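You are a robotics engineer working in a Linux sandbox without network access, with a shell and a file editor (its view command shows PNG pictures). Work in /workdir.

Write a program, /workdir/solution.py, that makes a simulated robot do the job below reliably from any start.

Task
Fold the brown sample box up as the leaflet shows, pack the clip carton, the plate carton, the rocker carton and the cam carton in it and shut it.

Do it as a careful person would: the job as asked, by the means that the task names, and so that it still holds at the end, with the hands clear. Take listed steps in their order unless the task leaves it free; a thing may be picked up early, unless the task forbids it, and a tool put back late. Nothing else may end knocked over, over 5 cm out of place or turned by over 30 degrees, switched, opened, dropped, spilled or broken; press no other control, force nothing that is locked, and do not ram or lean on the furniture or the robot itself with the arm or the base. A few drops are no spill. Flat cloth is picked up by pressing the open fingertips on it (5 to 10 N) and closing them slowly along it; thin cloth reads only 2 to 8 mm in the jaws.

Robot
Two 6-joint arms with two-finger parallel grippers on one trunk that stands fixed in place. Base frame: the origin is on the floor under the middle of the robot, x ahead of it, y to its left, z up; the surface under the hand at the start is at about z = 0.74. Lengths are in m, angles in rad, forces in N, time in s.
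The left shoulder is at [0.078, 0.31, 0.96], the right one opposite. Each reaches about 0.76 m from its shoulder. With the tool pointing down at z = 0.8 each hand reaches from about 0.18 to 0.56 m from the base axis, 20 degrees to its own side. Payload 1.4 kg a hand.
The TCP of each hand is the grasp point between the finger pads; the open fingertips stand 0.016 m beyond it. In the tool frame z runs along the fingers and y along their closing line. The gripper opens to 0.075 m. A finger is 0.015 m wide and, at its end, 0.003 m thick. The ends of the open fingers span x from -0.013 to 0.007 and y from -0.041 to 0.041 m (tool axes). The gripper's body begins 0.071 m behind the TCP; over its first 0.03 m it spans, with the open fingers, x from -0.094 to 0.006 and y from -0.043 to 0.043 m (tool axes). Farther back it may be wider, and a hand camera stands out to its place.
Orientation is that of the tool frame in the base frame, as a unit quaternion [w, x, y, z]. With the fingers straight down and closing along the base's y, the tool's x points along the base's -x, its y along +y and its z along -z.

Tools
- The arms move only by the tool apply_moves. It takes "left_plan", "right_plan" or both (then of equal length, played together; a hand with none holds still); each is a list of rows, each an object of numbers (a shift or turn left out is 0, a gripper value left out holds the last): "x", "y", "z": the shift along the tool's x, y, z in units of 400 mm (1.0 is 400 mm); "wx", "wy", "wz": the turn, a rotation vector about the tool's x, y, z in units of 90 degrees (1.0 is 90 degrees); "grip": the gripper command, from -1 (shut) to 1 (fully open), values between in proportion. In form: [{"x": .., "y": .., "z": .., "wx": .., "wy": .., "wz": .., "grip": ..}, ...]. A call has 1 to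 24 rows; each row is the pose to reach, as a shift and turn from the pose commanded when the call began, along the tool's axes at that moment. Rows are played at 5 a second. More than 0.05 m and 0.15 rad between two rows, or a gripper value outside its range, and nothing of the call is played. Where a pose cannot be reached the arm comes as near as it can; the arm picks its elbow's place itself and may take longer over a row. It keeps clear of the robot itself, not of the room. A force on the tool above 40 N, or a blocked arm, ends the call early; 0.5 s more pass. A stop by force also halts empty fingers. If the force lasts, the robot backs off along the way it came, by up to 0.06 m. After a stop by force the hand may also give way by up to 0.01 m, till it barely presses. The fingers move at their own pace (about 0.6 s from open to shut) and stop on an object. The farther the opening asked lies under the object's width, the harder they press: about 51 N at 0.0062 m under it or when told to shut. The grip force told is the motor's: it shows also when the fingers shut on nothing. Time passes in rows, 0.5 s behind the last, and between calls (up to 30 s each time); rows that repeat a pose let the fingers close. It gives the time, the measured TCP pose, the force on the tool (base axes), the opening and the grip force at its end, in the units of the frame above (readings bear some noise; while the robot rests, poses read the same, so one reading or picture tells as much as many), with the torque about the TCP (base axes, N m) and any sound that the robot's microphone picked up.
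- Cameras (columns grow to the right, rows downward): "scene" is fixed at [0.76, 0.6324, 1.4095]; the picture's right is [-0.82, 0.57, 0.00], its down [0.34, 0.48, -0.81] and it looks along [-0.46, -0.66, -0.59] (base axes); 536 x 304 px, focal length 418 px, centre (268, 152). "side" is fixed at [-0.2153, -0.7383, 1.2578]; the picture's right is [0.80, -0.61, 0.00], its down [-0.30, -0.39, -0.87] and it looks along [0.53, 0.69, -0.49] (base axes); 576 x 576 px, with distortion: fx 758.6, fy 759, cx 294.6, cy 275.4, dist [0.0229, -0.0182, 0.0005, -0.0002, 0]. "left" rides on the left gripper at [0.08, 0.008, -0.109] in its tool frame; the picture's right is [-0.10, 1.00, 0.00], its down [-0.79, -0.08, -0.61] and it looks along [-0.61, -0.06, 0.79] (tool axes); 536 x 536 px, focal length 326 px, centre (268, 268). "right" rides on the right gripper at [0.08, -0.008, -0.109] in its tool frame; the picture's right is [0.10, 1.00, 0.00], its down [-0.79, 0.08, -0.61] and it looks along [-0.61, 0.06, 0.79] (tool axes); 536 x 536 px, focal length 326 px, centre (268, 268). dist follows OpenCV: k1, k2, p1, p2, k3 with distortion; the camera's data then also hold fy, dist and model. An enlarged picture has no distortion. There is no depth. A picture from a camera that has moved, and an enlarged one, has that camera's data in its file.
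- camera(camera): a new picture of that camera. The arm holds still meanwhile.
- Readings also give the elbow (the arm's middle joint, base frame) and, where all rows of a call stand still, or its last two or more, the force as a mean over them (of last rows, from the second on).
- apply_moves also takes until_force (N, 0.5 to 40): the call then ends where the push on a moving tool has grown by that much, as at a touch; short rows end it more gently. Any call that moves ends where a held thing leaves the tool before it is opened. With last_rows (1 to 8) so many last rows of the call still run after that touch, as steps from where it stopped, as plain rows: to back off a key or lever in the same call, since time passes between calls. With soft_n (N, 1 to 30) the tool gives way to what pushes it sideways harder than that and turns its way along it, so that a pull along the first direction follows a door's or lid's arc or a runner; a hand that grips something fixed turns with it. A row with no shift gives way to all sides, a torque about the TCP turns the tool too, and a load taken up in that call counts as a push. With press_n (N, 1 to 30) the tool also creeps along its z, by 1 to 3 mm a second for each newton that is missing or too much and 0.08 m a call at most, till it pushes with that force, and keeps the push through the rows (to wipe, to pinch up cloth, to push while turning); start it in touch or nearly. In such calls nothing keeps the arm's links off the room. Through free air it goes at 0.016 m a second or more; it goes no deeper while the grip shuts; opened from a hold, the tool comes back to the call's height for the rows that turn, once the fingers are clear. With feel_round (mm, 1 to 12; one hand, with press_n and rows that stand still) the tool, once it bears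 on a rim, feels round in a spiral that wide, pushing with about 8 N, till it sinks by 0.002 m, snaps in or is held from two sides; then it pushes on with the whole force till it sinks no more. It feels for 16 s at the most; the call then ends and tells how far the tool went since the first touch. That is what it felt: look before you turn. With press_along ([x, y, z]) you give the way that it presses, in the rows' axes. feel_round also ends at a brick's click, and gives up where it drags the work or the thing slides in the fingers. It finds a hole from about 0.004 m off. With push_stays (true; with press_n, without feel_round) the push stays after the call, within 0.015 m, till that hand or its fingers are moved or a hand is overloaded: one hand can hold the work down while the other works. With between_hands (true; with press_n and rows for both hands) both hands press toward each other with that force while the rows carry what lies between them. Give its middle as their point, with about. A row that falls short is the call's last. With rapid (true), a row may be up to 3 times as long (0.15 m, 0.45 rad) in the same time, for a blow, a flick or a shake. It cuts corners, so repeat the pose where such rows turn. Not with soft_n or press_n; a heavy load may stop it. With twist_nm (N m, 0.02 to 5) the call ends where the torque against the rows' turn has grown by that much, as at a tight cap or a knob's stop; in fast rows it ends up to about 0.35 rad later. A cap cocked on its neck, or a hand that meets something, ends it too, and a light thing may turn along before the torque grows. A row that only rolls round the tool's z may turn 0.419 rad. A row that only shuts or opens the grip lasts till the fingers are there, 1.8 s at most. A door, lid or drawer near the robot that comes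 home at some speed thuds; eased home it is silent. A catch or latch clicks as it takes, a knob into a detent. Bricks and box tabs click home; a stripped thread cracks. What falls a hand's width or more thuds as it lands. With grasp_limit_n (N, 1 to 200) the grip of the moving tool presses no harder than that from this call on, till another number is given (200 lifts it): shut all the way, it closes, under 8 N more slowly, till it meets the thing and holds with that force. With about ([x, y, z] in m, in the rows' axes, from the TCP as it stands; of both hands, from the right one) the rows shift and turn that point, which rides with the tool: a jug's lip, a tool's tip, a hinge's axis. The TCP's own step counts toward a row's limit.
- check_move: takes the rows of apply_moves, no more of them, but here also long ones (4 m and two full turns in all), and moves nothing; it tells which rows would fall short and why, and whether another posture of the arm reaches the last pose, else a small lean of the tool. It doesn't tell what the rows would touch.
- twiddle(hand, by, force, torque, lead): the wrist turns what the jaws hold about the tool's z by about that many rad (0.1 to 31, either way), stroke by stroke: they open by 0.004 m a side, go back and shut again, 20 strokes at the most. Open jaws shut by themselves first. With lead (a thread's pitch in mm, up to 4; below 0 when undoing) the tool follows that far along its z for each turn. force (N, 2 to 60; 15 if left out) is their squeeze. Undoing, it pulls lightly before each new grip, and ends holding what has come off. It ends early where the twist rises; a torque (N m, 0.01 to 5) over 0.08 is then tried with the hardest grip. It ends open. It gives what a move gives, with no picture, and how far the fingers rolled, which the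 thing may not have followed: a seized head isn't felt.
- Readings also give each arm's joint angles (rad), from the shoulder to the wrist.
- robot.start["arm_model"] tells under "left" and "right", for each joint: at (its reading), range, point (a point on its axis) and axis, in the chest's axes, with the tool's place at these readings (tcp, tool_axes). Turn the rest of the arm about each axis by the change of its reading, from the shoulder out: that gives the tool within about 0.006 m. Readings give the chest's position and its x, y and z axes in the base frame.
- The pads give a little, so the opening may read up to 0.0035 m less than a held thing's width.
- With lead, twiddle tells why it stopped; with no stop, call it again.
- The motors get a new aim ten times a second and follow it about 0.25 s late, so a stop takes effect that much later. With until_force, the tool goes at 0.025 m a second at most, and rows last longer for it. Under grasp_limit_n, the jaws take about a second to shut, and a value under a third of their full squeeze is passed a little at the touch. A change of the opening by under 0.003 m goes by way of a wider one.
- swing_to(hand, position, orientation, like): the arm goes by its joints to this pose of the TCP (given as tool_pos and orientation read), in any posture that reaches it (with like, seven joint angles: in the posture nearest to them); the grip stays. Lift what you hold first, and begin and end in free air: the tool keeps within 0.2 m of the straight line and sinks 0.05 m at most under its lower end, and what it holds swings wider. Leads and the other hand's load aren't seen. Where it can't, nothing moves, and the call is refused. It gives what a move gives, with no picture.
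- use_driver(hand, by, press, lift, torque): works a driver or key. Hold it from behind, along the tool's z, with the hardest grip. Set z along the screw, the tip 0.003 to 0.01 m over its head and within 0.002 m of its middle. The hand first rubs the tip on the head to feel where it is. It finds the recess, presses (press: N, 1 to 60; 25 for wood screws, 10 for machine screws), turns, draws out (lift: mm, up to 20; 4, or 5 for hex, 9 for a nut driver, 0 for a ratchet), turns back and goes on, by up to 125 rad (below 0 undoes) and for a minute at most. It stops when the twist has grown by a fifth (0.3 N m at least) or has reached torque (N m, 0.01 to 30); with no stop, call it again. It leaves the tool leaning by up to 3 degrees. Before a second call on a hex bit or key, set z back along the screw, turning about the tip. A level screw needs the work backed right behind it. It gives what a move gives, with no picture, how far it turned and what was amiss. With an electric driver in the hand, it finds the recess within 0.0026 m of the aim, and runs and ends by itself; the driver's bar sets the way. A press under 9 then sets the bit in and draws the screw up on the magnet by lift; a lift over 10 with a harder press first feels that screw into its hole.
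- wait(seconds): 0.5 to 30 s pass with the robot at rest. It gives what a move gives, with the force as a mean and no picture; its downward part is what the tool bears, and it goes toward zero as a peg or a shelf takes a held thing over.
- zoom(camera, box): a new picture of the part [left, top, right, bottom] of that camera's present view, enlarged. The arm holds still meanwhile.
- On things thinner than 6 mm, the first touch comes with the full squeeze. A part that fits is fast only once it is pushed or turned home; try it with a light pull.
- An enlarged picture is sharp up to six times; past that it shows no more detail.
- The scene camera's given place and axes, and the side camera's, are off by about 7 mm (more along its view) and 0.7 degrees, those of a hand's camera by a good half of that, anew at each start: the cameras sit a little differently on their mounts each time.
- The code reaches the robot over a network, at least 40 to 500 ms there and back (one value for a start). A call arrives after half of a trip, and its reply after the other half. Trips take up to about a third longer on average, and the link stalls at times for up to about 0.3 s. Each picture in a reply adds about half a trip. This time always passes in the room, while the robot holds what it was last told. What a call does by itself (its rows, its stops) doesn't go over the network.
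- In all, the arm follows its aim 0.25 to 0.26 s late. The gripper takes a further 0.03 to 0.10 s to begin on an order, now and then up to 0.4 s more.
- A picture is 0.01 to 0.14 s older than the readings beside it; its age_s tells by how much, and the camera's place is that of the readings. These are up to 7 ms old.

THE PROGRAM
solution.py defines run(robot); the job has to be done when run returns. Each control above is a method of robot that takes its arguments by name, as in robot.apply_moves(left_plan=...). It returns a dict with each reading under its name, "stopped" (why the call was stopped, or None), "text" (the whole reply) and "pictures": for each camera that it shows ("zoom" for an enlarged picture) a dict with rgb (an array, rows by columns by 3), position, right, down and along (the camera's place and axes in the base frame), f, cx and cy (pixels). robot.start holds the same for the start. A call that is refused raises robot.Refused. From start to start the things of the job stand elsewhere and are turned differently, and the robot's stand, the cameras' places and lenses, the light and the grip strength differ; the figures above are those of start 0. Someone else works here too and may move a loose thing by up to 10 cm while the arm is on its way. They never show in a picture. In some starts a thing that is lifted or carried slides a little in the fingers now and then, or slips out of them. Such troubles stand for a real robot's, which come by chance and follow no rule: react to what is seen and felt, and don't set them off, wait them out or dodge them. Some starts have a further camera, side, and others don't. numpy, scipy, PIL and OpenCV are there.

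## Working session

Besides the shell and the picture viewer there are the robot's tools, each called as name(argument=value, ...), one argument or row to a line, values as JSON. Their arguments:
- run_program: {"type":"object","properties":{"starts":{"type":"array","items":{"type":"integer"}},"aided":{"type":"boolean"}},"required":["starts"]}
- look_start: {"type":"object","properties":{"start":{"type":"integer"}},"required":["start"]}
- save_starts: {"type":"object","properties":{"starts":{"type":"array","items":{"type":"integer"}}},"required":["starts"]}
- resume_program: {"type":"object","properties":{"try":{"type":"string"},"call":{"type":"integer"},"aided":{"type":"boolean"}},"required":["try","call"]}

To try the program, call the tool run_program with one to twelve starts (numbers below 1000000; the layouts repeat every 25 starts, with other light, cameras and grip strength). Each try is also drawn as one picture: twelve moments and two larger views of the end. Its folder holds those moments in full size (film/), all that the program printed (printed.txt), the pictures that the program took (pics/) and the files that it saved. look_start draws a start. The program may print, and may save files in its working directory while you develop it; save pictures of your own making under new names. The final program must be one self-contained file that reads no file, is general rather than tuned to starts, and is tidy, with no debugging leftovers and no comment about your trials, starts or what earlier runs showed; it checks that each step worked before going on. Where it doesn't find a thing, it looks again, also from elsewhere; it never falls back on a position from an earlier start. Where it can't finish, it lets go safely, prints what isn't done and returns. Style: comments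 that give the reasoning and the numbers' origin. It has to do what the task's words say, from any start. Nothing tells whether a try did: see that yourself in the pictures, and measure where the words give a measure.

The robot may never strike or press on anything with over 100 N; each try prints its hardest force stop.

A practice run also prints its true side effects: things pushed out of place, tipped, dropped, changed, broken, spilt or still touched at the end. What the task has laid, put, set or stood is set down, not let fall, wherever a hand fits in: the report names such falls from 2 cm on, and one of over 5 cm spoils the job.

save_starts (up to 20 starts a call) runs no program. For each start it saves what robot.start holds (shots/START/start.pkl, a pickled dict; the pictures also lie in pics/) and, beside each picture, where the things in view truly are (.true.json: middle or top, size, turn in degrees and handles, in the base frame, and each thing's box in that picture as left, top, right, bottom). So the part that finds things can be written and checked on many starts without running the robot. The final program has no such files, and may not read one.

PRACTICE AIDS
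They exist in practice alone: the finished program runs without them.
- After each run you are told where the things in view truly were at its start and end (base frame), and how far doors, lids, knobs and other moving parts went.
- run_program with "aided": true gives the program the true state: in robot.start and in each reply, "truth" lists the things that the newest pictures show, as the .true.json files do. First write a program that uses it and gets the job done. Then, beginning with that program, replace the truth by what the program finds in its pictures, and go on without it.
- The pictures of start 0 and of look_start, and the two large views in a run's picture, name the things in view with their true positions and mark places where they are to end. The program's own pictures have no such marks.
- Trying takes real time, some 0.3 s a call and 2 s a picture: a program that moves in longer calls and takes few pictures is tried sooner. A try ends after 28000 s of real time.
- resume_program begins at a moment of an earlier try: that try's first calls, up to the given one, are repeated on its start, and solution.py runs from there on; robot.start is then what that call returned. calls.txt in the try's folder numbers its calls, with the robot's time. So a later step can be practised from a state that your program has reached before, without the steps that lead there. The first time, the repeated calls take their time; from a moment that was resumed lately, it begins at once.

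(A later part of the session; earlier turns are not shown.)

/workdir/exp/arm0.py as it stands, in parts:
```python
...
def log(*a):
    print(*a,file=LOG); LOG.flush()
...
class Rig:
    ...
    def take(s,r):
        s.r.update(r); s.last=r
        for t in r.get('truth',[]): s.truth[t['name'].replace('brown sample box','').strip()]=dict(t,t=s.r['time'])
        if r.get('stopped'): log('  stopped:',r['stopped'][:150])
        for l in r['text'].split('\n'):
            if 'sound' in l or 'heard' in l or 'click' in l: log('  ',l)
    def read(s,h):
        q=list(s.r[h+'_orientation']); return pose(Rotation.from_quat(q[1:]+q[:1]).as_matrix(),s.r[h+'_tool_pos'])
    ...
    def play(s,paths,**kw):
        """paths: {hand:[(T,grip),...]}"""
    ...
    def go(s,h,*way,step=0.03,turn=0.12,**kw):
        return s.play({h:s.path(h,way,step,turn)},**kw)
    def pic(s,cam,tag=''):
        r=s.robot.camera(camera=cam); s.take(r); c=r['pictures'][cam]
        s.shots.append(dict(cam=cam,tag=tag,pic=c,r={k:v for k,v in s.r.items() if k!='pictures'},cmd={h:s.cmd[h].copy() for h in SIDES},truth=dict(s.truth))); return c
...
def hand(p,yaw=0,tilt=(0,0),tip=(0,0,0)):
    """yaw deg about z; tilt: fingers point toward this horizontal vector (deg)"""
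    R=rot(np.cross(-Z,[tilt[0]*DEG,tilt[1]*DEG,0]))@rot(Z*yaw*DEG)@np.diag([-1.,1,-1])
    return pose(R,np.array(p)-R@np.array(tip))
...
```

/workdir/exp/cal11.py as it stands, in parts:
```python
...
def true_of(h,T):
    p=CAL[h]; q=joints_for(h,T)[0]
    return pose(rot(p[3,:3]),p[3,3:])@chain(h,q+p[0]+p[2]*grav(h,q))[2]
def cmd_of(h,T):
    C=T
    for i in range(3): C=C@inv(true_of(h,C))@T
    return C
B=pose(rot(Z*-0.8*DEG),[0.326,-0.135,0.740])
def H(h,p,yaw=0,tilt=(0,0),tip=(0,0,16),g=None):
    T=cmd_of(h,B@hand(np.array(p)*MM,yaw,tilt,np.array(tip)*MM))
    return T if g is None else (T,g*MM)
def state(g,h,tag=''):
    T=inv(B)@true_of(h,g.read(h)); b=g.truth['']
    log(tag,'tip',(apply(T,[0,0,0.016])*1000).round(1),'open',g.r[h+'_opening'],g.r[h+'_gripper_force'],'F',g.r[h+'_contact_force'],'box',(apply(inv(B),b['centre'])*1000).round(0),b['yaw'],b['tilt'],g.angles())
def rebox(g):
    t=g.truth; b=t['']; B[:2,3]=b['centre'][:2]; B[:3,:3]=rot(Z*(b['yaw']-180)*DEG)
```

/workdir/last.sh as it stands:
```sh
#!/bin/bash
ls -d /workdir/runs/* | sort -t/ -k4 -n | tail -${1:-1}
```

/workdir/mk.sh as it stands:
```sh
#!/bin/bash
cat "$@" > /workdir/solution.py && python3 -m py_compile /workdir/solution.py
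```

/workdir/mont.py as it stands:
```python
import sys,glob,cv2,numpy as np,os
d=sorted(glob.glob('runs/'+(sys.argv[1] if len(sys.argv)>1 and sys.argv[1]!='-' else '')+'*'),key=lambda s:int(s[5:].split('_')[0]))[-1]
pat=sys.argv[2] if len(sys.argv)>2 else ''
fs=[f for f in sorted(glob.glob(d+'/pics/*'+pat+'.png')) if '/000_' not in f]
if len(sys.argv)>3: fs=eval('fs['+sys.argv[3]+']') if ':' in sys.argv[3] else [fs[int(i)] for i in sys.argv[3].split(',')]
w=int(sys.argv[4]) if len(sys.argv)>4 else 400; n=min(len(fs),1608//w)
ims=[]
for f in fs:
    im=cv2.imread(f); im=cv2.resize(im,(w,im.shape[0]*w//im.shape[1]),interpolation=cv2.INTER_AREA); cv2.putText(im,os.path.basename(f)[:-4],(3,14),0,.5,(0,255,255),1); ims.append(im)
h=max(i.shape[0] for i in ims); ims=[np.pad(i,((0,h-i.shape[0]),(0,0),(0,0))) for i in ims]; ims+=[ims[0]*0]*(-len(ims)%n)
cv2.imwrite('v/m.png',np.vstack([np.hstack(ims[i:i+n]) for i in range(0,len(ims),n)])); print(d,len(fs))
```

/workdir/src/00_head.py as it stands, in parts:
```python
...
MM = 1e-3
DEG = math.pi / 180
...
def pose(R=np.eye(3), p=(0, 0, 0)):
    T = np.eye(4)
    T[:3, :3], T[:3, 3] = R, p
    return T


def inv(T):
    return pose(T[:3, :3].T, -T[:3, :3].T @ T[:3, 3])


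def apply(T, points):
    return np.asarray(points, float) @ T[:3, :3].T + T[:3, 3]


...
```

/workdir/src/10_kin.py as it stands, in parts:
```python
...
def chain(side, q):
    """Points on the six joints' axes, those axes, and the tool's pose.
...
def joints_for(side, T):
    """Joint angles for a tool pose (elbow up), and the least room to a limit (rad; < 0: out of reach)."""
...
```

View /workdir/v/m.png

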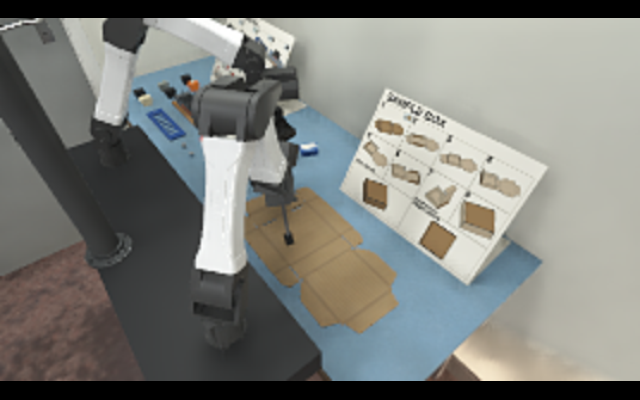

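```bash
cd /workdir; python3 - <<'E'
s=open('exp/arm0.py').read()
s=s.replace("if 'sound' in l or 'heard' in l or 'click' in l: log('  ',l)","if not l.startswith(('left_','right_','time','chest','taken','left joints','right joints')) and 'times; it has' not in l: log('  NOTE',l[:250])")
open('exp/arm0.py','w').write(s)
s=open('exp/cal11.py').read()
s=s.replace("""g=None):
    T=cmd_of(h,B@hand(np.array(p)*MM,yaw,tilt,np.array(tip)*MM))
""","""g=None,F=None):
    T=cmd_of(h,B@hand(np.array(p)*MM,yaw,tilt,np.array(tip)*MM))
    if F is not None:
        q=joints_for(h,T)[0]; P,A,_=chain(h,q); tau=np.cross(A,apply(T,np.array(tip)*MM)-P)@(B[:3,:3]@np.array(F,float))
        T=chain(h,q+tau/KP)[2]
""")
s+="""KP=np.array([80,80,80,10,10,10.])
def stiff(g,h):
    T=g.read(h); q=joints_for(h,T)[0]; P,A,_=chain(h,q); tau=-np.cross(A,T[:3,3]-P)@g.r[h+'_contact_force']-A@g.r[h+'_wrist_torque']
    dq=joints_for(h,g.cmd[h])[0]-q; log('   tau',tau.round(2),'dq',(dq*1000).round(0),'k',(tau/dq).round(0))
"""
open('exp/cal11.py','w').write(s)
E
cat > exp/e4.py <<'E'
def main(g):
    r,h='right','left'
    Pr=lambda z,f=0:H(r,(0,100,z),60,(15,30),(4,0,16),0,(0,0,-f))
    g.go(r,Pr(100),Pr(20)); g.go(r,Pr(3),Pr(3,15),step=0.006); state(g,r,'hold'); stiff(g,r); rebox(g)
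    def P(v,z,a,fz=0,fv=0): return H(h,(0,v,z),0,(0,-a),(0,7.5+1.5,16),15,(0,-fv,-fz))
    g.go(h,P(230,100,20))
    for a,press in ((12,2),(12,12),(30,2),(30,12),(50,2),(50,12)):
        g.go(h,P(180,25,a)); g.go(h,P(180,0,a),P(180,0,a,press),step=0.006); g.pic(h); state(g,h,(a,press,'down')); 
        if press>5: stiff(g,h)
        for f in (4,8):
            g.go(h,P(172,0,a,press,f+0.6*press),step=0.004); state(g,h,f)
        for z in (4,10,20):
            g.go(h,P(172-z*z/100,z,a,-2,8),step=0.004); state(g,h,('z',z))
        g.pic(h)
        g.go(h,P(185,25,a)); state(g,h,'off'); rebox(g)
E
./mk.sh src/00_head.py src/10_kin.py exp/arm0.py exp/cal11.py exp/e4.py
```

```text
(no output)
```

run_program(
  starts=[11],
  aided=true,
)

```text
start 11: the program ran to its end; ended at 96 s after 63 calls; force stops 1, the hardest at 40 N; side effects: sample box front is still touched; picture: runs/012_start11/film.png
truly, at the start (base frame, m): brown sample box middle [0.326, -0.135, 0.741], turned 179.0 degrees; clip carton middle [0.424, 0.205, 0.75], turned -6.0 degrees; brown sample box inside top [0.326, -0.136, 0.743], turned 179.0 degrees; plate carton middle [0.568, 0.138, 0.75], turned 155.0 degrees; rocker carton middle [0.296, 0.133, 0.75], turned -175.0 degrees; cam carton middle [0.393, 0.101, 0.75], turned -72.0 degrees; brown sample box right front ear middle [0.228, -0.032, 0.741], turned to -0.0 degrees (shut 90.0, open 0.0); rocker middle [0.405, 0.303, 0.747], turned -84.0 degrees; brown sample box front wall middle [0.327, -0.035, 0.741], turned to -0.0 degrees (shut 90.0, open 0.0); brown sample box wall top middle [0.328, -0.01, 0.741], turned to -0.0 degrees (shut 90.0, open 0.0); dimmer knob middle [0.33, 0.35, 0.747], turned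 -90.0 degrees; brown sample box right side middle [0.227, -0.134, 0.741], turned to 0.0 degrees (shut 90.0, open 0.0); brown sample box inner wall middle [0.328, 0.016, 0.741], turned to 0.0 degrees (shut 90.0, open 0.0); rocker middle [0.405, 0.359, 0.747], turned -94.0 degrees; lamp lens middle [0.33, 0.41, 0.746], turned -90.0 degrees; rocker middle [0.405, 0.415, 0.747], turned -87.0 degrees
truly, at the end (base frame, m): brown sample box middle [0.327, -0.137, 0.742], turned 179.0 degrees; clip carton middle [0.424, 0.205, 0.75], turned -6.0 degrees; brown sample box inside top [0.327, -0.139, 0.743], turned 179.0 degrees; plate carton middle [0.568, 0.138, 0.75], turned 155.0 degrees; rocker carton middle [0.296, 0.133, 0.75], turned -175.0 degrees; cam carton middle [0.445, 0.1, 0.75], turned -75.0 degrees; brown sample box front wall middle [0.328, -0.038, 0.742], turned to 0.0 degrees (shut 90.0, open 0.0); brown sample box wall top middle [0.329, -0.012, 0.742], turned to 0.7 degrees (shut 90.0, open 0.0); brown sample box inner wall middle [0.329, 0.013, 0.742], turned to -0.7 degrees (shut 90.0, open 0.0); brown sample box right front ear middle [0.229, -0.034, 0.742], turned to 0.1 degrees (shut 90.0, open 0.0); brown sample box left front ear middle [0.427, -0.037, 0.742], turned to 0.1 degrees (shut 90.0, open 0.0); brown sample box right side middle [0.228, -0.136, 0.742], turned to 0.0 degrees (shut 90.0, open 0.0); brown sample box left side middle [0.426, -0.139, 0.742], turned to 0.0 degrees (shut 90.0, open 0.0); brown sample box back wall middle [0.325, -0.237, 0.742], turned to -0.1 degrees (shut 90.0, open 0.0); brown sample box right back ear middle [0.226, -0.234, 0.742], turned to -0.0 degrees (shut 90.0, open 0.0); brown sample box left back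 ear middle [0.424, -0.237, 0.742], turned to -0.0 degrees (shut 90.0, open 0.0)
truly, parts that move: brown sample box right front ear turns from 90 (shut) to 0 (open) degrees: -0 at the start, -0 to 0.1 on the way, 0.1 at the end; brown sample box front wall turns from 90 (shut) to 0 (open) degrees: -0 at the start, -0.1 to -0 on the way, 0 at the end; brown sample box wall top turns from 90 (shut) to 0 (open) degrees: -0 at the start, -0 to 15.4 on the way, 0.7 at the end; brown sample box right side turns from 90 (shut) to 0 (open) degrees: 0 at the start, 0 to 0 on the way, 0 at the end; brown sample box inner wall turns from 90 (shut) to 0 (open) degrees: 0 at the start, -0.7 to 13.8 on the way, -0.7 at the end; brown sample box left front ear turns from 90 (shut) to 0 (open) degrees: -0 at the start, -0 to 0.1 on the way, 0.1 at the end; brown sample box left side turns from 90 (shut) to 0 (open) degrees: 0 at the start, 0 to 0 on the way, 0 at the end; brown sample box back wall turns from 90 (shut) to 0 (open) degrees: -0 at the start, -0.1 to -0 on the way, -0.1 at the end
```

```bash
cd /workdir; sed -e 's/open [0-9. ]*F/F/' $(./last.sh)/log.txt | head -60; python3 mont.py - left 0:8
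```

```text
hold tip [ -1.6 100.1   4.4] F [-0.8, -1.5, 15.1] box [0. 0. 1.] 179.0 0 {}
   tau [0.13 5.06 2.82 1.01 0.29 0.03] dq [ -3.  72.  40. 119.  30.   6.] k [-41.  71.  70.   8.  10.   5.]
(12, 2, 'down') tip [ -3.8 172.5   3.2] F [1.9, -0.4, 1.4] box [0. 0. 1.] 179.0 0 {}
4 tip [ -2.9 161.1   4. ] F [-1.7, 6.1, 1.7] box [0. 0. 1.] 179.0 0 {}
8 tip [ -2.7 159.6   4.2] F [0.5, 9.7, 2.5] box [0. 0. 1.] 179.0 0 {}
('z', 4) tip [ -2.5 159.7   7.5] F [0.5, 7.8, -1.4] box [0. 0. 1.] 179.0 0 {'wall top': 2.1, 'inner wall': 1.6}
('z', 10) tip [ -2.7 159.2  12.6] F [-0.2, 8.9, -0.9] box [0. 0. 1.] 179.0 0 {'wall top': 5.4, 'inner wall': 4.8}
('z', 20) tip [ -2.5 158.7  17.1] F [-2.3, 11.7, -5.8] box [0. 0. 1.] 179.0 0 {'wall top': 8.3, 'inner wall': 7.3}
off tip [ -1.4 174.6  26. ] F [2.5, -1.1, -0.4] box [0. 0. 1.] 179.0 0 {}
(12, 12, 'down') tip [ -2.7 174.3   2.1] F [1.1, 0.6, 11.4] box [0. 0. 1.] 179.0 0 {}
   tau [-0.42  4.07  2.18 -0.09 -0.29  0.03] dq [  0.  55.  22. -39. -55.   7.] k [-3800.    74.   101.     2.     5.     4.]
4 tip [ -3.7 168.6   3.4] F [3.9, 11.3, 13.3] box [0. 0. 2.] 179.0 0 {}
8 tip [ -2.1 156.4   3.9] F [-1.2, 14.1, 11.8] box [ 0. -2.  2.] 179.0 0 {}
('z', 4) tip [ -1.1 157.9   7.1] F [-1.3, 9.1, -0.8] box [ 0. -2.  2.] 179.0 0 {'wall top': 2.1, 'inner wall': 1.6}
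('z', 10) tip [ -1.5 157.3  13.4] F [-0.5, 8.0, -1.0] box [ 0. -2.  2.] 179.0 0 {'wall top': 5.9, 'inner wall': 5.2}
('z', 20) tip [ -1.7 156.5  17.4] F [-0.4, 8.4, -5.4] box [ 0. -2.  2.] 179.0 0 {}
off tip [ -2.7 175.3  25.8] F [3.2, -2.1, -0.2] box [ 0. -2.  2.] 179.0 0 {}
(30, 2, 'down') tip [ -2.3 172.3   6. ] F [-0.3, 0.5, 2.6] box [0. 0. 2.] 179.0 0 {}
4 tip [ -4.2 162.4   7.3] F [-0.9, 5.2, -0.1] box [0. 0. 2.] 179.0 0 {}
8 tip [ -4.3 161.6   7.4] F [-1.4, 9.2, 1.5] box [0. 0. 2.] 179.0 0 {}
('z', 4) tip [ -4.2 161.3  11. ] F [-0.4, 7.7, -1.4] box [0. 0. 2.] 179.0 0 {'wall top': 2.3, 'inner wall': 1.8}
('z', 10) tip [ -4.  160.4  17.8] F [-0.1, 7.7, -0.8] box [0. 0. 2.] 179.0 0 {'wall top': 6.6, 'inner wall': 5.9}
('z', 20) tip [  0.9 129.8  44. ] F [0.2, -0.1, -1.3] box [0. 0. 2.] 179.0 0 {'wall top': 0.8}
off tip [ -3.  175.8  28.5] F [2.1, -1.0, -0.1] box [0. 0. 2.] 179.0 0 {'wall top': 0.8}
(30, 12, 'down') tip [ -3.7 175.2   4.7] F [-1.0, 3.1, 13.9] box [0. 0. 2.] 179.0 0 {'wall top': 0.8}
   tau [-0.57  4.31  1.53 -0.28 -1.    0.1 ] dq [  -0.   56.   22.   -8. -108.   20.] k [2434.   77.   70.   35.    9.    5.]
4 tip [ -4.3 170.5   6.6] F [-1.6, 14.8, 13.0] box [0. 0. 2.] 179.0 0 {'wall top': 0.8}
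8 tip [ -2.  160.4   7.2] F [-0.1, 13.4, 10.8] box [ 0. -1.  2.] 179.0 0 {}
('z', 4) tip [ -1.2 160.6  10.6] F [-0.4, 7.0, -0.7] box [ 0. -1.  2.] 179.0 0 {'wall top': 2.3, 'inner wall': 1.8}
('z', 10) tip [  2.3 130.2  38.4] F [2.5, -2.0, -1.3] box [ 0. -1.  2.] 179.0 0 {'wall top': 1.1, 'inner wall': 0.6}
('z', 20) tip [  0.9 127.5  45.6] F [-2.3, 1.1, -1.8] box [ 0. -1.  2.] 179.0 0 {'wall top': 1.1, 'inner wall': 0.6}
off tip [ -4.5 175.1  29.4] F [2.3, -1.2, -2.7] box [ 0. -1.  2.] 179.0 0 {'wall top': 1.1, 'inner wall': 0.6}
(50, 2, 'down') tip [ -5.8 174.6   8.7] F [-2.1, 2.1, 6.6] box [0. 0. 2.] 179.0 0 {'wall top': 1.1, 'inner wall': 0.6}
4 tip [ -4.7 165.6   9.5] F [-1.4, 5.2, 2.3] box [0. 0. 2.] 179.0 0 {'wall top': 0.9}
8 tip [ -4.8 164.7  10. ] F [-1.4, 8.4, 2.8] box [0. 0. 2.] 179.0 0 {'wall top': 0.9}
('z', 4) tip [ -4.7 164.   13.4] F [0.3, 8.1, -1.3] box [0. 0. 2.] 179.0 0 {'wall top': 2.7, 'inner wall': 2.3}
('z', 10) tip [ -4.5 163.1  20.6] F [0.0, 7.2, -0.2] box [0. 0. 2.] 179.0 0 {'wall top': 7.4, 'inner wall': 6.7}
('z', 20) tip [ -4.4 159.   32. ] F [0.0, 7.3, -1.2] box [0. 0. 2.] 179.0 0 {'wall top': 15.4, 'inner wall': 13.8}
off tip [ -3.8 178.4  31.9] F [1.2, 0.0, -2.2] box [0. 0. 2.] 179.0 0 {'wall top': 0.7, 'inner wall': -0.7}
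(50, 12, 'down') tip [ -4.6 177.4   6.4] F [-2.3, 1.7, 13.6] box [0. 0. 2.] 179.0 0 {'wall top': 0.7, 'inner wall': -0.7}
   tau [ 0.06  3.94  0.97 -0.03 -1.71  0.29] dq [  -3.   54.   15.    7. -158.   33.] k [-21.  72.  64.  -5.  11.   9.]
4 tip [ -4.8 172.9   8.3] F [-0.9, 14.2, 14.7] box [0. 0. 2.] 179.0 0 {'wall top': 0.7, 'inner wall': -0.7}
  stopped: stopped in row 4 (left hand): the force on the tool passed its limit at 40 N (the readings are from after the stop); the commanded pose is now the mea
  NOTE stops so far: 1, the hardest at 40 N
  NOTE stopped in row 4 (left hand): the force on the tool passed its limit at 40 N (the readings are from after the stop); the commanded pose is now the measured one
8 tip [ -3.4 167.1   9.4] F [1.0, 0.6, -0.1] box [1. 1. 2.] 179.0 0 {'wall top': 0.7, 'inner wall': -0.7}
  NOTE stops so far: 1, the hardest at 40 N
('z', 4) tip [  4.6 156.5  49. ] F [-0.4, -0.2, 0.0] box [1. 1. 2.] 179.0 0 {'wall top': 0.7, 'inner wall': -0.7}
  NOTE stops so far: 1, the hardest at 40 N
('z', 10) tip [  5.1 155.6  55.9] F [0.4, -0.6, -0.7] box [1. 1. 2.] 179.0 0 {'wall top': 0.7, 'inner wall': -0.7}
  NOTE stops so far: 1, the hardest at 40 N
('z', 20) tip [  6.2 153.7  66.3] F [2.4, 0.2, -3.1] box [1. 1. 2.] 179.0 0 {'wall top': 0.7, 'inner wall': -0.7}
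  NOTE stops so far: 1, the hardest at 40 N
off tip [  1.6 191.3  46.6] F [-2.4, 0.5, 1.3] box [1. 1. 2.] 179.0 0 {'wall top': 0.7, 'inner wall': -0.7}
runs/012_start11 8
```

```bash
cd /workdir; cat > exp/e5.py <<'E'
def main(g):
    log(os.getcwd(),os.getpid(),time.time())
    r,h='left','right'
    Pr=lambda z,f=0:H(r,(20,60,z),-60,(15,-40),(4,0,16),0,(0,0,-f))
    g.go(h,H(h,(125,-20,100),90,g=15))
    g.go(r,Pr(100),Pr(20)); g.go(r,Pr(3),Pr(3,15),step=0.006); state(g,r,'hold'); rebox(g)
    def P(th,phi,fr=0,fz=0,R=45,dz=0):
        e=np.array([np.cos(th*DEG),0,np.sin(th*DEG)]); n=np.array([-e[2],0,e[0]])
        return H(h,np.array([76.5,-20,1.5+dz])+R*e-1.5*n,90,(phi,0),(0,-15,16),30,-fr*e-fz*Z+n*min(1,th/20))
    def rad():
        p=apply(inv(B)@true_of(h,g.read(h)),[0,-0.015,0.016])*1000-[76.5,0,1.5]; return round(math.hypot(p[0],p[2]),1),round(math.atan2(p[2],p[0])/DEG)
    phi=-7
    g.go(h,P(0,phi,R=52,dz=20)); g.go(h,P(0,phi,0,3,R=52),step=0.006); state(g,h,rad()); g.pic(h)
    g.go(h,P(0,phi,10,4),step=0.004); state(g,h,rad())
    for a in (0,20,40,60,80,100):
        g.play({h:[P(a+t,phi,6) for t in (5,10,15,20)]}); state(g,h,rad()); g.pic(h)
    g.go(h,P(120,phi,R=70),P(30,phi,R=90)); state(g,h,'off'); g.pic(h)
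    for i in range(2): g.take(g.robot.wait(seconds=10)); state(g,h,'wait')
E
./mk.sh src/00_head.py src/10_kin.py exp/arm0.py exp/cal11.py exp/e5.py
```

```text
(no output)
```

run_program(
  starts=[11],
  aided=true,
)

```text
start 11: the program ran to its end; ended at 54 s after 23 calls; force stops 0; side effects: sample box is still touched; picture: runs/013_start11/film.png
truly, at the start (base frame, m): brown sample box middle [0.326, -0.135, 0.741], turned 179.0 degrees; clip carton middle [0.424, 0.205, 0.75], turned -6.0 degrees; brown sample box inside top [0.326, -0.136, 0.743], turned 179.0 degrees; plate carton middle [0.568, 0.138, 0.75], turned 155.0 degrees; rocker carton middle [0.296, 0.133, 0.75], turned -175.0 degrees; cam carton middle [0.393, 0.101, 0.75], turned -72.0 degrees; brown sample box right front ear middle [0.228, -0.032, 0.741], turned to -0.0 degrees (shut 90.0, open 0.0); rocker middle [0.405, 0.303, 0.747], turned -84.0 degrees; brown sample box front wall middle [0.327, -0.035, 0.741], turned to -0.0 degrees (shut 90.0, open 0.0); brown sample box wall top middle [0.328, -0.01, 0.741], turned to -0.0 degrees (shut 90.0, open 0.0); dimmer knob middle [0.33, 0.35, 0.747], turned -90.0 degrees; brown sample box right side middle [0.227, -0.134, 0.741], turned to 0.0 degrees (shut 90.0, open 0.0); brown sample box inner wall middle [0.328, 0.016, 0.741], turned to 0.0 degrees (shut 90.0, open 0.0); rocker middle [0.405, 0.359, 0.747], turned -94.0 degrees; lamp lens middle [0.33, 0.41, 0.746], turned -90.0 degrees; rocker middle [0.405, 0.415, 0.747], turned -87.0 degrees
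truly, at the end (base frame, m): brown sample box middle [0.315, -0.139, 0.741], turned 177.0 degrees; clip carton middle [0.424, 0.205, 0.75], turned -6.0 degrees; brown sample box inside top [0.315, -0.141, 0.743], turned 177.0 degrees; plate carton middle [0.568, 0.138, 0.75], turned 155.0 degrees; rocker carton middle [0.296, 0.133, 0.75], turned -175.0 degrees; cam carton middle [0.393, 0.101, 0.75], turned -72.0 degrees; brown sample box front wall middle [0.32, -0.04, 0.742], turned to 0.1 degrees (shut 90.0, open 0.0); brown sample box wall top middle [0.321, -0.014, 0.742], turned to -0.0 degrees (shut 90.0, open 0.0); brown sample box inner wall middle [0.322, 0.011, 0.742], turned to -0.0 degrees (shut 90.0, open 0.0); brown sample box left side middle [0.414, -0.144, 0.742], turned to 0.1 degrees (shut 90.0, open 0.0); brown sample box left front ear middle [0.419, -0.042, 0.742], turned to 0.0 degrees (shut 90.0, open 0.0); brown sample box right front ear middle [0.221, -0.032, 0.742], turned to 0.0 degrees (shut 90.0, open 0.0); brown sample box left back ear middle [0.408, -0.243, 0.742], turned to 0.0 degrees (shut 90.0, open 0.0); brown sample box right side middle [0.216, -0.134, 0.742], turned to 0.1 degrees (shut 90.0, open 0.0); brown sample box back wall middle [0.31, -0.238, 0.741], turned to 0.0 degrees (shut 90.0, open 0.0); leaflet middle [0.632, -0.265, 0.873], turned -88.0 degrees
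truly, parts that move: brown sample box right front ear turns from 90 (shut) to 0 (open) degrees: -0 at the start, -0 to -0 on the way, 0 at the end; brown sample box front wall turns from 90 (shut) to 0 (open) degrees: -0 at the start, -0 to 0.1 on the way, 0.1 at the end; brown sample box wall top turns from 90 (shut) to 0 (open) degrees: -0 at the start, -0 to -0 on the way, -0 at the end; brown sample box right side turns from 90 (shut) to 0 (open) degrees: 0 at the start, 0 to 0.1 on the way, 0.1 at the end; brown sample box inner wall turns from 90 (shut) to 0 (open) degrees: 0 at the start, 0 to 0 on the way, -0 at the end; brown sample box left side turns from 90 (shut) to 0 (open) degrees: 0 at the start, 0 to 6.1 on the way, 0.1 at the end; brown sample box left back ear turns from 90 (shut) to 0 (open) degrees: 0 at the start, 0 to 0 on the way, 0 at the end; brown sample box left front ear turns from 90 (shut) to 0 (open) degrees: -0 at the start, -0 to -0 on the way, 0 at the end
```

```bash
cd /workdir; sed -e 's/open [0-9. ]*F/F/' $(./last.sh)/log.txt | head -60; python3 mont.py - right 0:8
```

```text
/workdir/runs/013_start11 1777 1797991430.8309069
hold tip [18.3 63.   4.7] F [-1.4, 1.0, 16.1] box [0. 0. 1.] 179.0 0 {}
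(51.7, -1) tip [113.3 -19.2   2.1] F [1.1, 0.4, 2.5] box [0. 0. 1.] 179.0 0 {}
(38.5, -2) tip [100.2 -18.7   2.5] F [9.9, 0.4, 4.3] box [-1. -0.  1.] 179.0 0 {}
(35.0, 7) tip [ 96.5 -23.1   8.2] F [5.6, -0.9, -3.1] box [-6. -0.  1.] 177.0 0 {'left side': 6.1}
(17.7, 37) tip [ 76.  -26.6  15.4] F [5.3, 0.6, -3.5] box [-6. -0.  1.] 176.0 0 {}
(22.4, 41) tip [ 78.6 -27.6  18.6] F [9.3, 0.8, -6.5] box [-6. -0.  1.] 176.0 0 {}
(31.8, 44) tip [ 84.4 -27.1  24.9] F [10.8, -0.5, -5.0] box [-6. -0.  1.] 176.0 0 {}
(39.9, 45) tip [ 89.7 -26.5  30. ] F [10.5, -2.4, -4.9] box [-6. -0.  1.] 176.0 0 {}
(45.1, 43) tip [ 94.3 -26.2  31.7] F [10.6, -2.9, -3.2] box [-6. -0.  1.] 176.0 0 {}
off tip [138.9 -22.1  52.2] F [-6.1, -2.5, -1.0] box [-11.  -4.   1.] 177.0 0 {}
wait tip [138.7 -20.9  52.1] F [-2.0, -1.1, -0.4] box [-11.  -4.   1.] 177.0 0 {}
wait tip [139.1 -20.9  52.1] F [-1.4, -0.5, -0.2] box [-11.  -4.   1.] 177.0 0 {}
runs/013_start11 8
```

```bash
cd /workdir; cat > exp/e3.py <<'E'
def main(g):
    h='right'
    g.go(h,H(h,(60,0,150),90)); g.pic(h)
    def P(z,phi,gr,u=51,c=None,N=0): return H(h,(u,0,z),90,(phi,0),(0,gr/2,16),gr if c is None else c,(0,0,-N))
    g.go(h,P(25,-3,75))
    g.go(h,P(3,-2.5,75),P(3,-2.5,75,N=22),step=0.005); state(g,h)
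    g.play({h:[P(3,-2.5,68,54,0,22)]*6},grasp_limit_n=14); state(g,h)
    g.pic(h)
    for phi in (2,7,12,16,20,24,28,31,34,37,40):
        gr=g.r[h+'_opening']*1000
        g.go(h,P(3,phi,gr,54,0,22),step=0.005,turn=0.04); state(g,h,phi)
        if phi in (12,28,40): g.pic(h)
        if gr<20: break
    g.go(h,P(3,phi,gr,54,0,0),step=0.01); state(g,h,'unload')
    g.go(h,P(10,phi,75,44),step=0.005); state(g,h,'open')
    g.go(h,P(70,phi,75,20),step=0.01); state(g,h,'up'); g.pic(h)
    for i in range(2): g.take(g.robot.wait(seconds=10)); state(g,h,'wait')
E
./mk.sh src/00_head.py src/10_kin.py exp/arm0.py exp/cal11.py exp/e3.py
```

```text
(no output)
```

run_program(
  starts=[11],
  aided=true,
)

```text
start 11: the program ran to its end; ended at 52 s after 21 calls; force stops 0; side effects: none; picture: runs/014_start11/film.png
truly, at the start (base frame, m): brown sample box middle [0.326, -0.135, 0.741], turned 179.0 degrees; clip carton middle [0.424, 0.205, 0.75], turned -6.0 degrees; brown sample box inside top [0.326, -0.136, 0.743], turned 179.0 degrees; plate carton middle [0.568, 0.138, 0.75], turned 155.0 degrees; rocker carton middle [0.296, 0.133, 0.75], turned -175.0 degrees; cam carton middle [0.393, 0.101, 0.75], turned -72.0 degrees; brown sample box right front ear middle [0.228, -0.032, 0.741], turned to -0.0 degrees (shut 90.0, open 0.0); rocker middle [0.405, 0.303, 0.747], turned -84.0 degrees; brown sample box front wall middle [0.327, -0.035, 0.741], turned to -0.0 degrees (shut 90.0, open 0.0); brown sample box wall top middle [0.328, -0.01, 0.741], turned to -0.0 degrees (shut 90.0, open 0.0); dimmer knob middle [0.33, 0.35, 0.747], turned -90.0 degrees; brown sample box right side middle [0.227, -0.134, 0.741], turned to 0.0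 degrees (shut 90.0, open 0.0); brown sample box inner wall middle [0.328, 0.016, 0.741], turned to 0.0 degrees (shut 90.0, open 0.0); rocker middle [0.405, 0.359, 0.747], turned -94.0 degrees; lamp lens middle [0.33, 0.41, 0.746], turned -90.0 degrees; rocker middle [0.405, 0.415, 0.747], turned -87.0 degrees
truly, at the end (base frame, m): brown sample box middle [0.328, -0.134, 0.741], turned 179.0 degrees; clip carton middle [0.424, 0.205, 0.75], turned -6.0 degrees; brown sample box inside top [0.328, -0.136, 0.743], turned 179.0 degrees; plate carton middle [0.568, 0.138, 0.75], turned 155.0 degrees; rocker carton middle [0.296, 0.133, 0.75], turned -175.0 degrees; cam carton middle [0.393, 0.101, 0.75], turned -72.0 degrees; brown sample box left side middle [0.427, -0.135, 0.743], turned to 4.6 degrees (shut 90.0, open 0.0); brown sample box back wall middle [0.327, -0.234, 0.742], turned to 0.0 degrees (shut 90.0, open 0.0); brown sample box left back ear middle [0.426, -0.234, 0.743], turned to 0.1 degrees (shut 90.0, open 0.0); brown sample box front wall middle [0.329, -0.035, 0.742], turned to 0.1 degrees (shut 90.0, open 0.0); brown sample box left front ear middle [0.428, -0.034, 0.743], turned to 0.1 degrees (shut 90.0, open 0.0); brown sample box wall top middle [0.329, -0.009, 0.742], turned to 0.0 degrees (shut 90.0, open 0.0); brown sample box right side middle [0.229, -0.133, 0.742], turned to 0.1 degrees (shut 90.0, open 0.0); brown sample box inner wall middle [0.33, 0.016, 0.742], turned to 0.0 degrees (shut 90.0, open 0.0); brown sample box right back ear middle [0.228, -0.232, 0.742], turned to 0.3 degrees (shut 90.0, open 0.0); brown sample box right front ear middle [0.23, -0.031, 0.742], turned to 0.1 degrees (shut 90.0, open 0.0)
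truly, parts that move: brown sample box right front ear turns from 90 (shut) to 0 (open) degrees: -0 at the start, -0 to 0.1 on the way, 0.1 at the end; brown sample box front wall turns from 90 (shut) to 0 (open) degrees: -0 at the start, -0 to 0.1 on the way, 0.1 at the end; brown sample box wall top turns from 90 (shut) to 0 (open) degrees: -0 at the start, -0 to -0 on the way, 0 at the end; brown sample box right side turns from 90 (shut) to 0 (open) degrees: 0 at the start, 0 to 0.1 on the way, 0.1 at the end; brown sample box inner wall turns from 90 (shut) to 0 (open) degrees: 0 at the start, 0 to 0 on the way, 0 at the end; brown sample box left side turns from 90 (shut) to 0 (open) degrees: 0 at the start, 0 to 21 on the way, 4.6 at the end; brown sample box left front ear turns from 90 (shut) to 0 (open) degrees: -0 at the start, -0 to 0.1 on the way, 0.1 at the end; brown sample box left back ear turns from 90 (shut) to 0 (open) degrees: 0 at the start, 0 to 0.1 on the way, 0.1 at the end
```

```bash
cd /workdir; cat $(./last.sh)/log.txt; python3 mont.py - right 1:
```

```text
 tip [90.6  2.8 -0.5] open 0.075 0.1 F [-1.1, 0.3, 20.3] box [0. 0. 1.] 179.0 0 {}
 tip [89.2  3.1 -0.1] open 0.0681 11.6 F [-1.1, -0.9, 20.5] box [2. 0. 1.] 179.0 0 {}
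2 tip [88.3  4.2  2.3] open 0.0681 10.3 F [2.0, 2.0, 21.7] box [2. 0. 1.] 179.0 0 {'left side': 5.5}
7 tip [86.9  4.1  5.6] open 0.0675 14.7 F [1.2, 1.0, 22.1] box [2. 0. 1.] 179.0 0 {'left side': 13.7}
12 tip [85.7  4.   8.4] open 0.0666 10.8 F [1.8, 1.3, 20.7] box [2. 0. 1.] 179.0 0 {'left side': 21.0}
16 tip [77.8  2.3  8. ] open 0.0474 0.1 F [-1.1, 1.2, 18.2] box [4. 1. 1.] 179.0 0 {'left side': 4.6}
20 tip [66.3  1.9  5.2] open 0.0201 0.1 F [-1.4, 1.4, 21.2] box [6. 1. 1.] 179.0 0 {'left side': 4.6}
24 tip [56.   1.8  1.3] open 0.0 37.0 F [-0.7, 0.7, 20.5] box [8. 1. 1.] 179.0 0 {'left side': 4.6}
28 tip [53.7  0.8  0.4] open 0.0 37.5 F [0.4, 0.1, 22.2] box [8. 1. 1.] 179.0 0 {'left side': 4.6}
unload tip [58.9  2.4  5.2] open 0.0 36.8 F [0.0, -1.4, 0.3] box [8. 1. 1.] 179.0 0 {'left side': 4.6}
open tip [76.4 -0.9 25.4] open 0.0747 0.0 F [-0.2, 0.2, -1.5] box [2. 1. 1.] 179.0 0 {'left side': 4.6}
up tip [53.7 -0.9 85.2] open 0.0747 0.1 F [-0.1, -1.4, -1.2] box [2. 1. 1.] 179.0 0 {'left side': 4.6}
wait tip [53.8 -0.9 85.4] open 0.0747 0.0 F [1.1, 0.3, -0.4] box [2. 1. 1.] 179.0 0 {'left side': 4.6}
wait tip [53.9 -0.7 85.7] open 0.0747 0.0 F [0.1, 0.0, -0.4] box [2. 1. 1.] 179.0 0 {'left side': 4.6}
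runs/014_start11 4
```

```bash
cd /workdir; cat >> exp/cal11.py <<'E'
def C(h,T,loads=(),g=None):
    """T: true tool pose in box frame (m); loads: [(point in tool frame mm, force in box frame)]"""
    T=cmd_of(h,B@T)
    if loads:
        q=joints_for(h,T)[0]; P,A,_=chain(h,q)
        tau=sum(np.cross(A,apply(T,np.array(p)*MM)-P)@(B[:3,:3]@np.array(F,float)) for p,F in loads)
        T=chain(h,q+tau/KP)[2]
    return T if g is None else (T,g*MM)
PAN={'left side':((76.5,0),X,45),'right side':((-76.5,0),-X,45),'left lid wing':((72.3,-200),X,37),'right lid wing':((-72.3,-200),-X,37),'lid flap':((0,-264.5),-Y,36.5),'inner wall':((0,121.5),Y,49)}
def ang(g,n): return g.truth[n]['now'] if n in g.truth and g.truth[n]['t']==g.r['time'] else None
def jaw(name,sense,phi,d,gr,z=3):
    c,o,L=PAN[name]; cl=o*math.cos(phi*DEG)+Z*math.sin(phi*DEG); zz=o*math.sin(phi*DEG)-Z*math.cos(phi*DEG); y=sense*cl
    R=np.array([np.cross(y,zz),y,zz]).T
    return pose(R,(np.array([*c,z])-d*o+cl*gr/2-16*zz)*MM)
def brief(g,h,name,tag):
    b=g.truth['']; log(' ',tag,name,ang(g,name),'open',g.r[h+'_opening'],g.r[h+'_gripper_force'],'F',g.r[h+'_contact_force'],'box',(apply(inv(B),b['centre'])*1000).round(0),b['yaw'],b['tilt'])
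def drag(g,h,at,yaw,move,turn=0):
    def P(p,z,N,t=0): return C(h,hand(np.array([*p,z])*MM,yaw+t,tip=(0,0,0.016)),[((0,0,16),-N*Z)],70)
    at=np.array(at)
    g.go(h,P(at,80,0),P(at,15,0)); g.go(h,P(at,3,0),P(at,3,5),P(at+move,3,5,turn),P(at+move,3,5,turn),P(at+move,3,0,turn),P(at+move,40,0,turn),step=0.008,turn=0.05); brief(g,h,'','drag'); rebox(g)
E
cat > exp/e6.py <<'E'
def cycle(g,h,name,sense,th0,F,N,phi1,step,No=6):
    c,o,L=PAN[name]; s=L*math.sin(th0*DEG); d=75-4-L*math.cos(th0*DEG)
    def P(phi,d,gr,N=0,No=0,z=3,c=None): return C(h,jaw(name,sense,phi,d,gr,z),[((0,-sense*gr/2,16),-N*Z),((0,sense*gr/2,16),-No*Z)],gr if c is None else c)
    g.go(h,P(-2.3,d,75,z=s+25)); g.pic(h)
    g.go(h,P(-2.3,d,75),P(-2.3,d,75,N,No),step=0.008)
    g.play({h:[P(-2.3,d-2,71,N,No,c=0)]*4},grasp_limit_n=F); brief(g,h,name,'pinched')
    rows=[]
    for phi in np.arange(-2.3+step,phi1+.1,step):
        b=math.asin(np.clip((s+d*math.sin(phi*DEG))/L,-1,1)); gr=L*math.cos(b)+d*math.cos(phi*DEG)
        rows.append(P(phi,d-2,gr,N,c=0))
    g.play({h:rows}); brief(g,h,name,f'F{F} N{N} step{step} phi{phi:.0f} expect {phi+b/DEG:.0f} {gr:.0f}')
    g.go(h,P(phi,d-2,gr,z=5,c=0),P(phi,d-2,75,z=8),step=0.015)
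    g.go(h,P(0,d,75,z=70)); brief(g,h,name,'released'); rebox(g)
def main(g):
    h='right'
    drag(g,h,(0,-60),0,(55,20))
    for name,sense,F,N,step in (('left side',-1,20,25,5),('right side',1,14,22,6),('left lid wing',1,20,25,2),('right lid wing',-1,26,25,5),('lid flap',-1,20,15,5)):
        cycle(g,h,name,sense,0,F,N,35,step)
        cycle(g,h,name,sense,ang(g,name) or 0,F,N,30 if (ang(g,name) or 0)<20 else 20,step)
E
./mk.sh src/00_head.py src/10_kin.py exp/arm0.py exp/cal11.py exp/e6.py
```

```text
(no output)
```

run_program(
  starts=[11],
  aided=true,
)

```text
start 11: the program crashed; ended at 7 s after 2 calls; force stops 0; side effects: none; picture: runs/015_start11/film.png
truly, at the start (base frame, m): brown sample box middle [0.326, -0.135, 0.741], turned 179.0 degrees; clip carton middle [0.424, 0.205, 0.75], turned -6.0 degrees; brown sample box inside top [0.326, -0.136, 0.743], turned 179.0 degrees; plate carton middle [0.568, 0.138, 0.75], turned 155.0 degrees; rocker carton middle [0.296, 0.133, 0.75], turned -175.0 degrees; cam carton middle [0.393, 0.101, 0.75], turned -72.0 degrees; brown sample box right front ear middle [0.228, -0.032, 0.741], turned to -0.0 degrees (shut 90.0, open 0.0); rocker middle [0.405, 0.303, 0.747], turned -84.0 degrees; brown sample box front wall middle [0.327, -0.035, 0.741], turned to -0.0 degrees (shut 90.0, open 0.0); brown sample box wall top middle [0.328, -0.01, 0.741], turned to -0.0 degrees (shut 90.0, open 0.0); dimmer knob middle [0.33, 0.35, 0.747], turned -90.0 degrees; brown sample box right side middle [0.227, -0.134, 0.741], turned to 0.0 degrees (shut 90.0, open 0.0); brown sample box inner wall middle [0.328, 0.016, 0.741], turned to 0.0 degrees (shut 90.0, open 0.0); rocker middle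 [0.405, 0.359, 0.747], turned -94.0 degrees; lamp lens middle [0.33, 0.41, 0.746], turned -90.0 degrees; rocker middle [0.405, 0.415, 0.747], turned -87.0 degrees
truly, at the end (base frame, m): brown sample box middle [0.358, -0.122, 0.741], turned 177.0 degrees; clip carton middle [0.424, 0.205, 0.75], turned -6.0 degrees; brown sample box inside top [0.357, -0.123, 0.743], turned 177.0 degrees; plate carton middle [0.568, 0.138, 0.75], turned 155.0 degrees; rocker carton middle [0.296, 0.133, 0.75], turned -175.0 degrees; cam carton middle [0.393, 0.101, 0.75], turned -72.0 degrees; brown sample box back wall middle [0.353, -0.221, 0.742], turned to 0.0 degrees (shut 90.0, open 0.0); brown sample box left back ear middle [0.452, -0.225, 0.742], turned to 0.1 degrees (shut 90.0, open 0.0); brown sample box left side middle [0.457, -0.126, 0.742], turned to 0.1 degrees (shut 90.0, open 0.0); brown sample box right back ear middle [0.254, -0.215, 0.742], turned to 0.1 degrees (shut 90.0, open 0.0); brown sample box right side middle [0.258, -0.117, 0.742], turned to 0.1 degrees (shut 90.0, open 0.0); brown sample box lid middle [0.348, -0.315, 0.742], turned to -0.0 degrees (shut 90.0, open 0.0); brown sample box front wall middle [0.362, -0.022, 0.742], turned to 0.1 degrees (shut 90.0, open 0.0); brown sample box left lid wing middle [0.437, -0.322, 0.742], turned to 0.0 degrees (shut 90.0, open 0.0); brown sample box left front ear middle [0.461, -0.025, 0.742], turned to -0.0 degrees (shut 90.0, open 0.0); brown sample box wall top middle [0.364, 0.003, 0.742], turned to -0.0 degrees (shut 90.0, open 0.0)
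truly, parts that move: brown sample box right front ear turns from 90 (shut) to 0 (open) degrees: -0 at the start, -0 to -0 on the way, -0 at the end; brown sample box front wall turns from 90 (shut) to 0 (open) degrees: -0 at the start, -0 to 0.1 on the way, 0.1 at the end; brown sample box wall top turns from 90 (shut) to 0 (open) degrees: -0 at the start, -0 to -0 on the way, -0 at the end; brown sample box right side turns from 90 (shut) to 0 (open) degrees: 0 at the start, 0 to 0.1 on the way, 0.1 at the end; brown sample box inner wall turns from 90 (shut) to 0 (open) degrees: 0 at the start, 0 to 0 on the way, 0 at the end; brown sample box back wall turns from 90 (shut) to 0 (open) degrees: -0 at the start, -0 to -0 on the way, 0 at the end; brown sample box left back ear turns from 90 (shut) to 0 (open) degrees: 0 at the start, 0 to 0.1 on the way, 0.1 at the end; brown sample box right back ear turns from 90 (shut) to 0 (open) degrees: 0 at the start, 0 to 0.1 on the way, 0.1 at the end
Traceback (most recent call last):
  File "solution.py", line 193, in run
    try: main(g)
         ~~~~^^^
  File "solution.py", line 260, in main
    drag(g,h,(0,-60),0,(55,20))
    ~~~~^^^^^^^^^^^^^^^^^^^^^^^
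  File "solution.py", line 244, in drag
    g.go(h,P(at,80,0),P(at,15,0)); g.go(h,P(at,3,0),P(at,3,5),P(at+move,3,5,turn),P(at+move,3,5,turn),P(at+move,3,0,turn),P(at+move,40,0,turn),step=0.008,turn=0.05); brief(g,h,'','drag'); rebox(g)
                                                                                                                                                                      ~~~~~^^^^^^^^^^^^^^^
  File "solution.py", line 240, in brief
    b=g.truth['']; log(' ',tag,name,ang(g,name),'open',g.r[h+'_opening'],g.r[h+'_gripper_force'],'F',g.r[h+'_contact_force'],'box',(apply(inv(B),b['centre'])*1000).round(0),b['yaw'],b['tilt'])
                                    ~~~^^^^^^^^
  File "solution.py", line 234, in ang
    def ang(g,n): return g.truth[n]['now'] if n in g.truth and g.truth[n]['t']==g.r['time'] else None
                         ~~~~~~~~~~^^^^^^^
KeyError: 'now'
```

```bash
cd /workdir; cat $(./last.sh)/log.txt; python3 mont.py - right 1,3,5,7,9,8 268
```

```text
Traceback (most recent call last):
  File "/workdir/mont.py", line 5, in <module>
    if len(sys.argv)>3: fs=eval('fs['+sys.argv[3]+']') if ':' in sys.argv[3] else [fs[int(i)] for i in sys.argv[3].split(',')]
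                                                                                   ~~^^^^^^^^
IndexError: list index out of range
```

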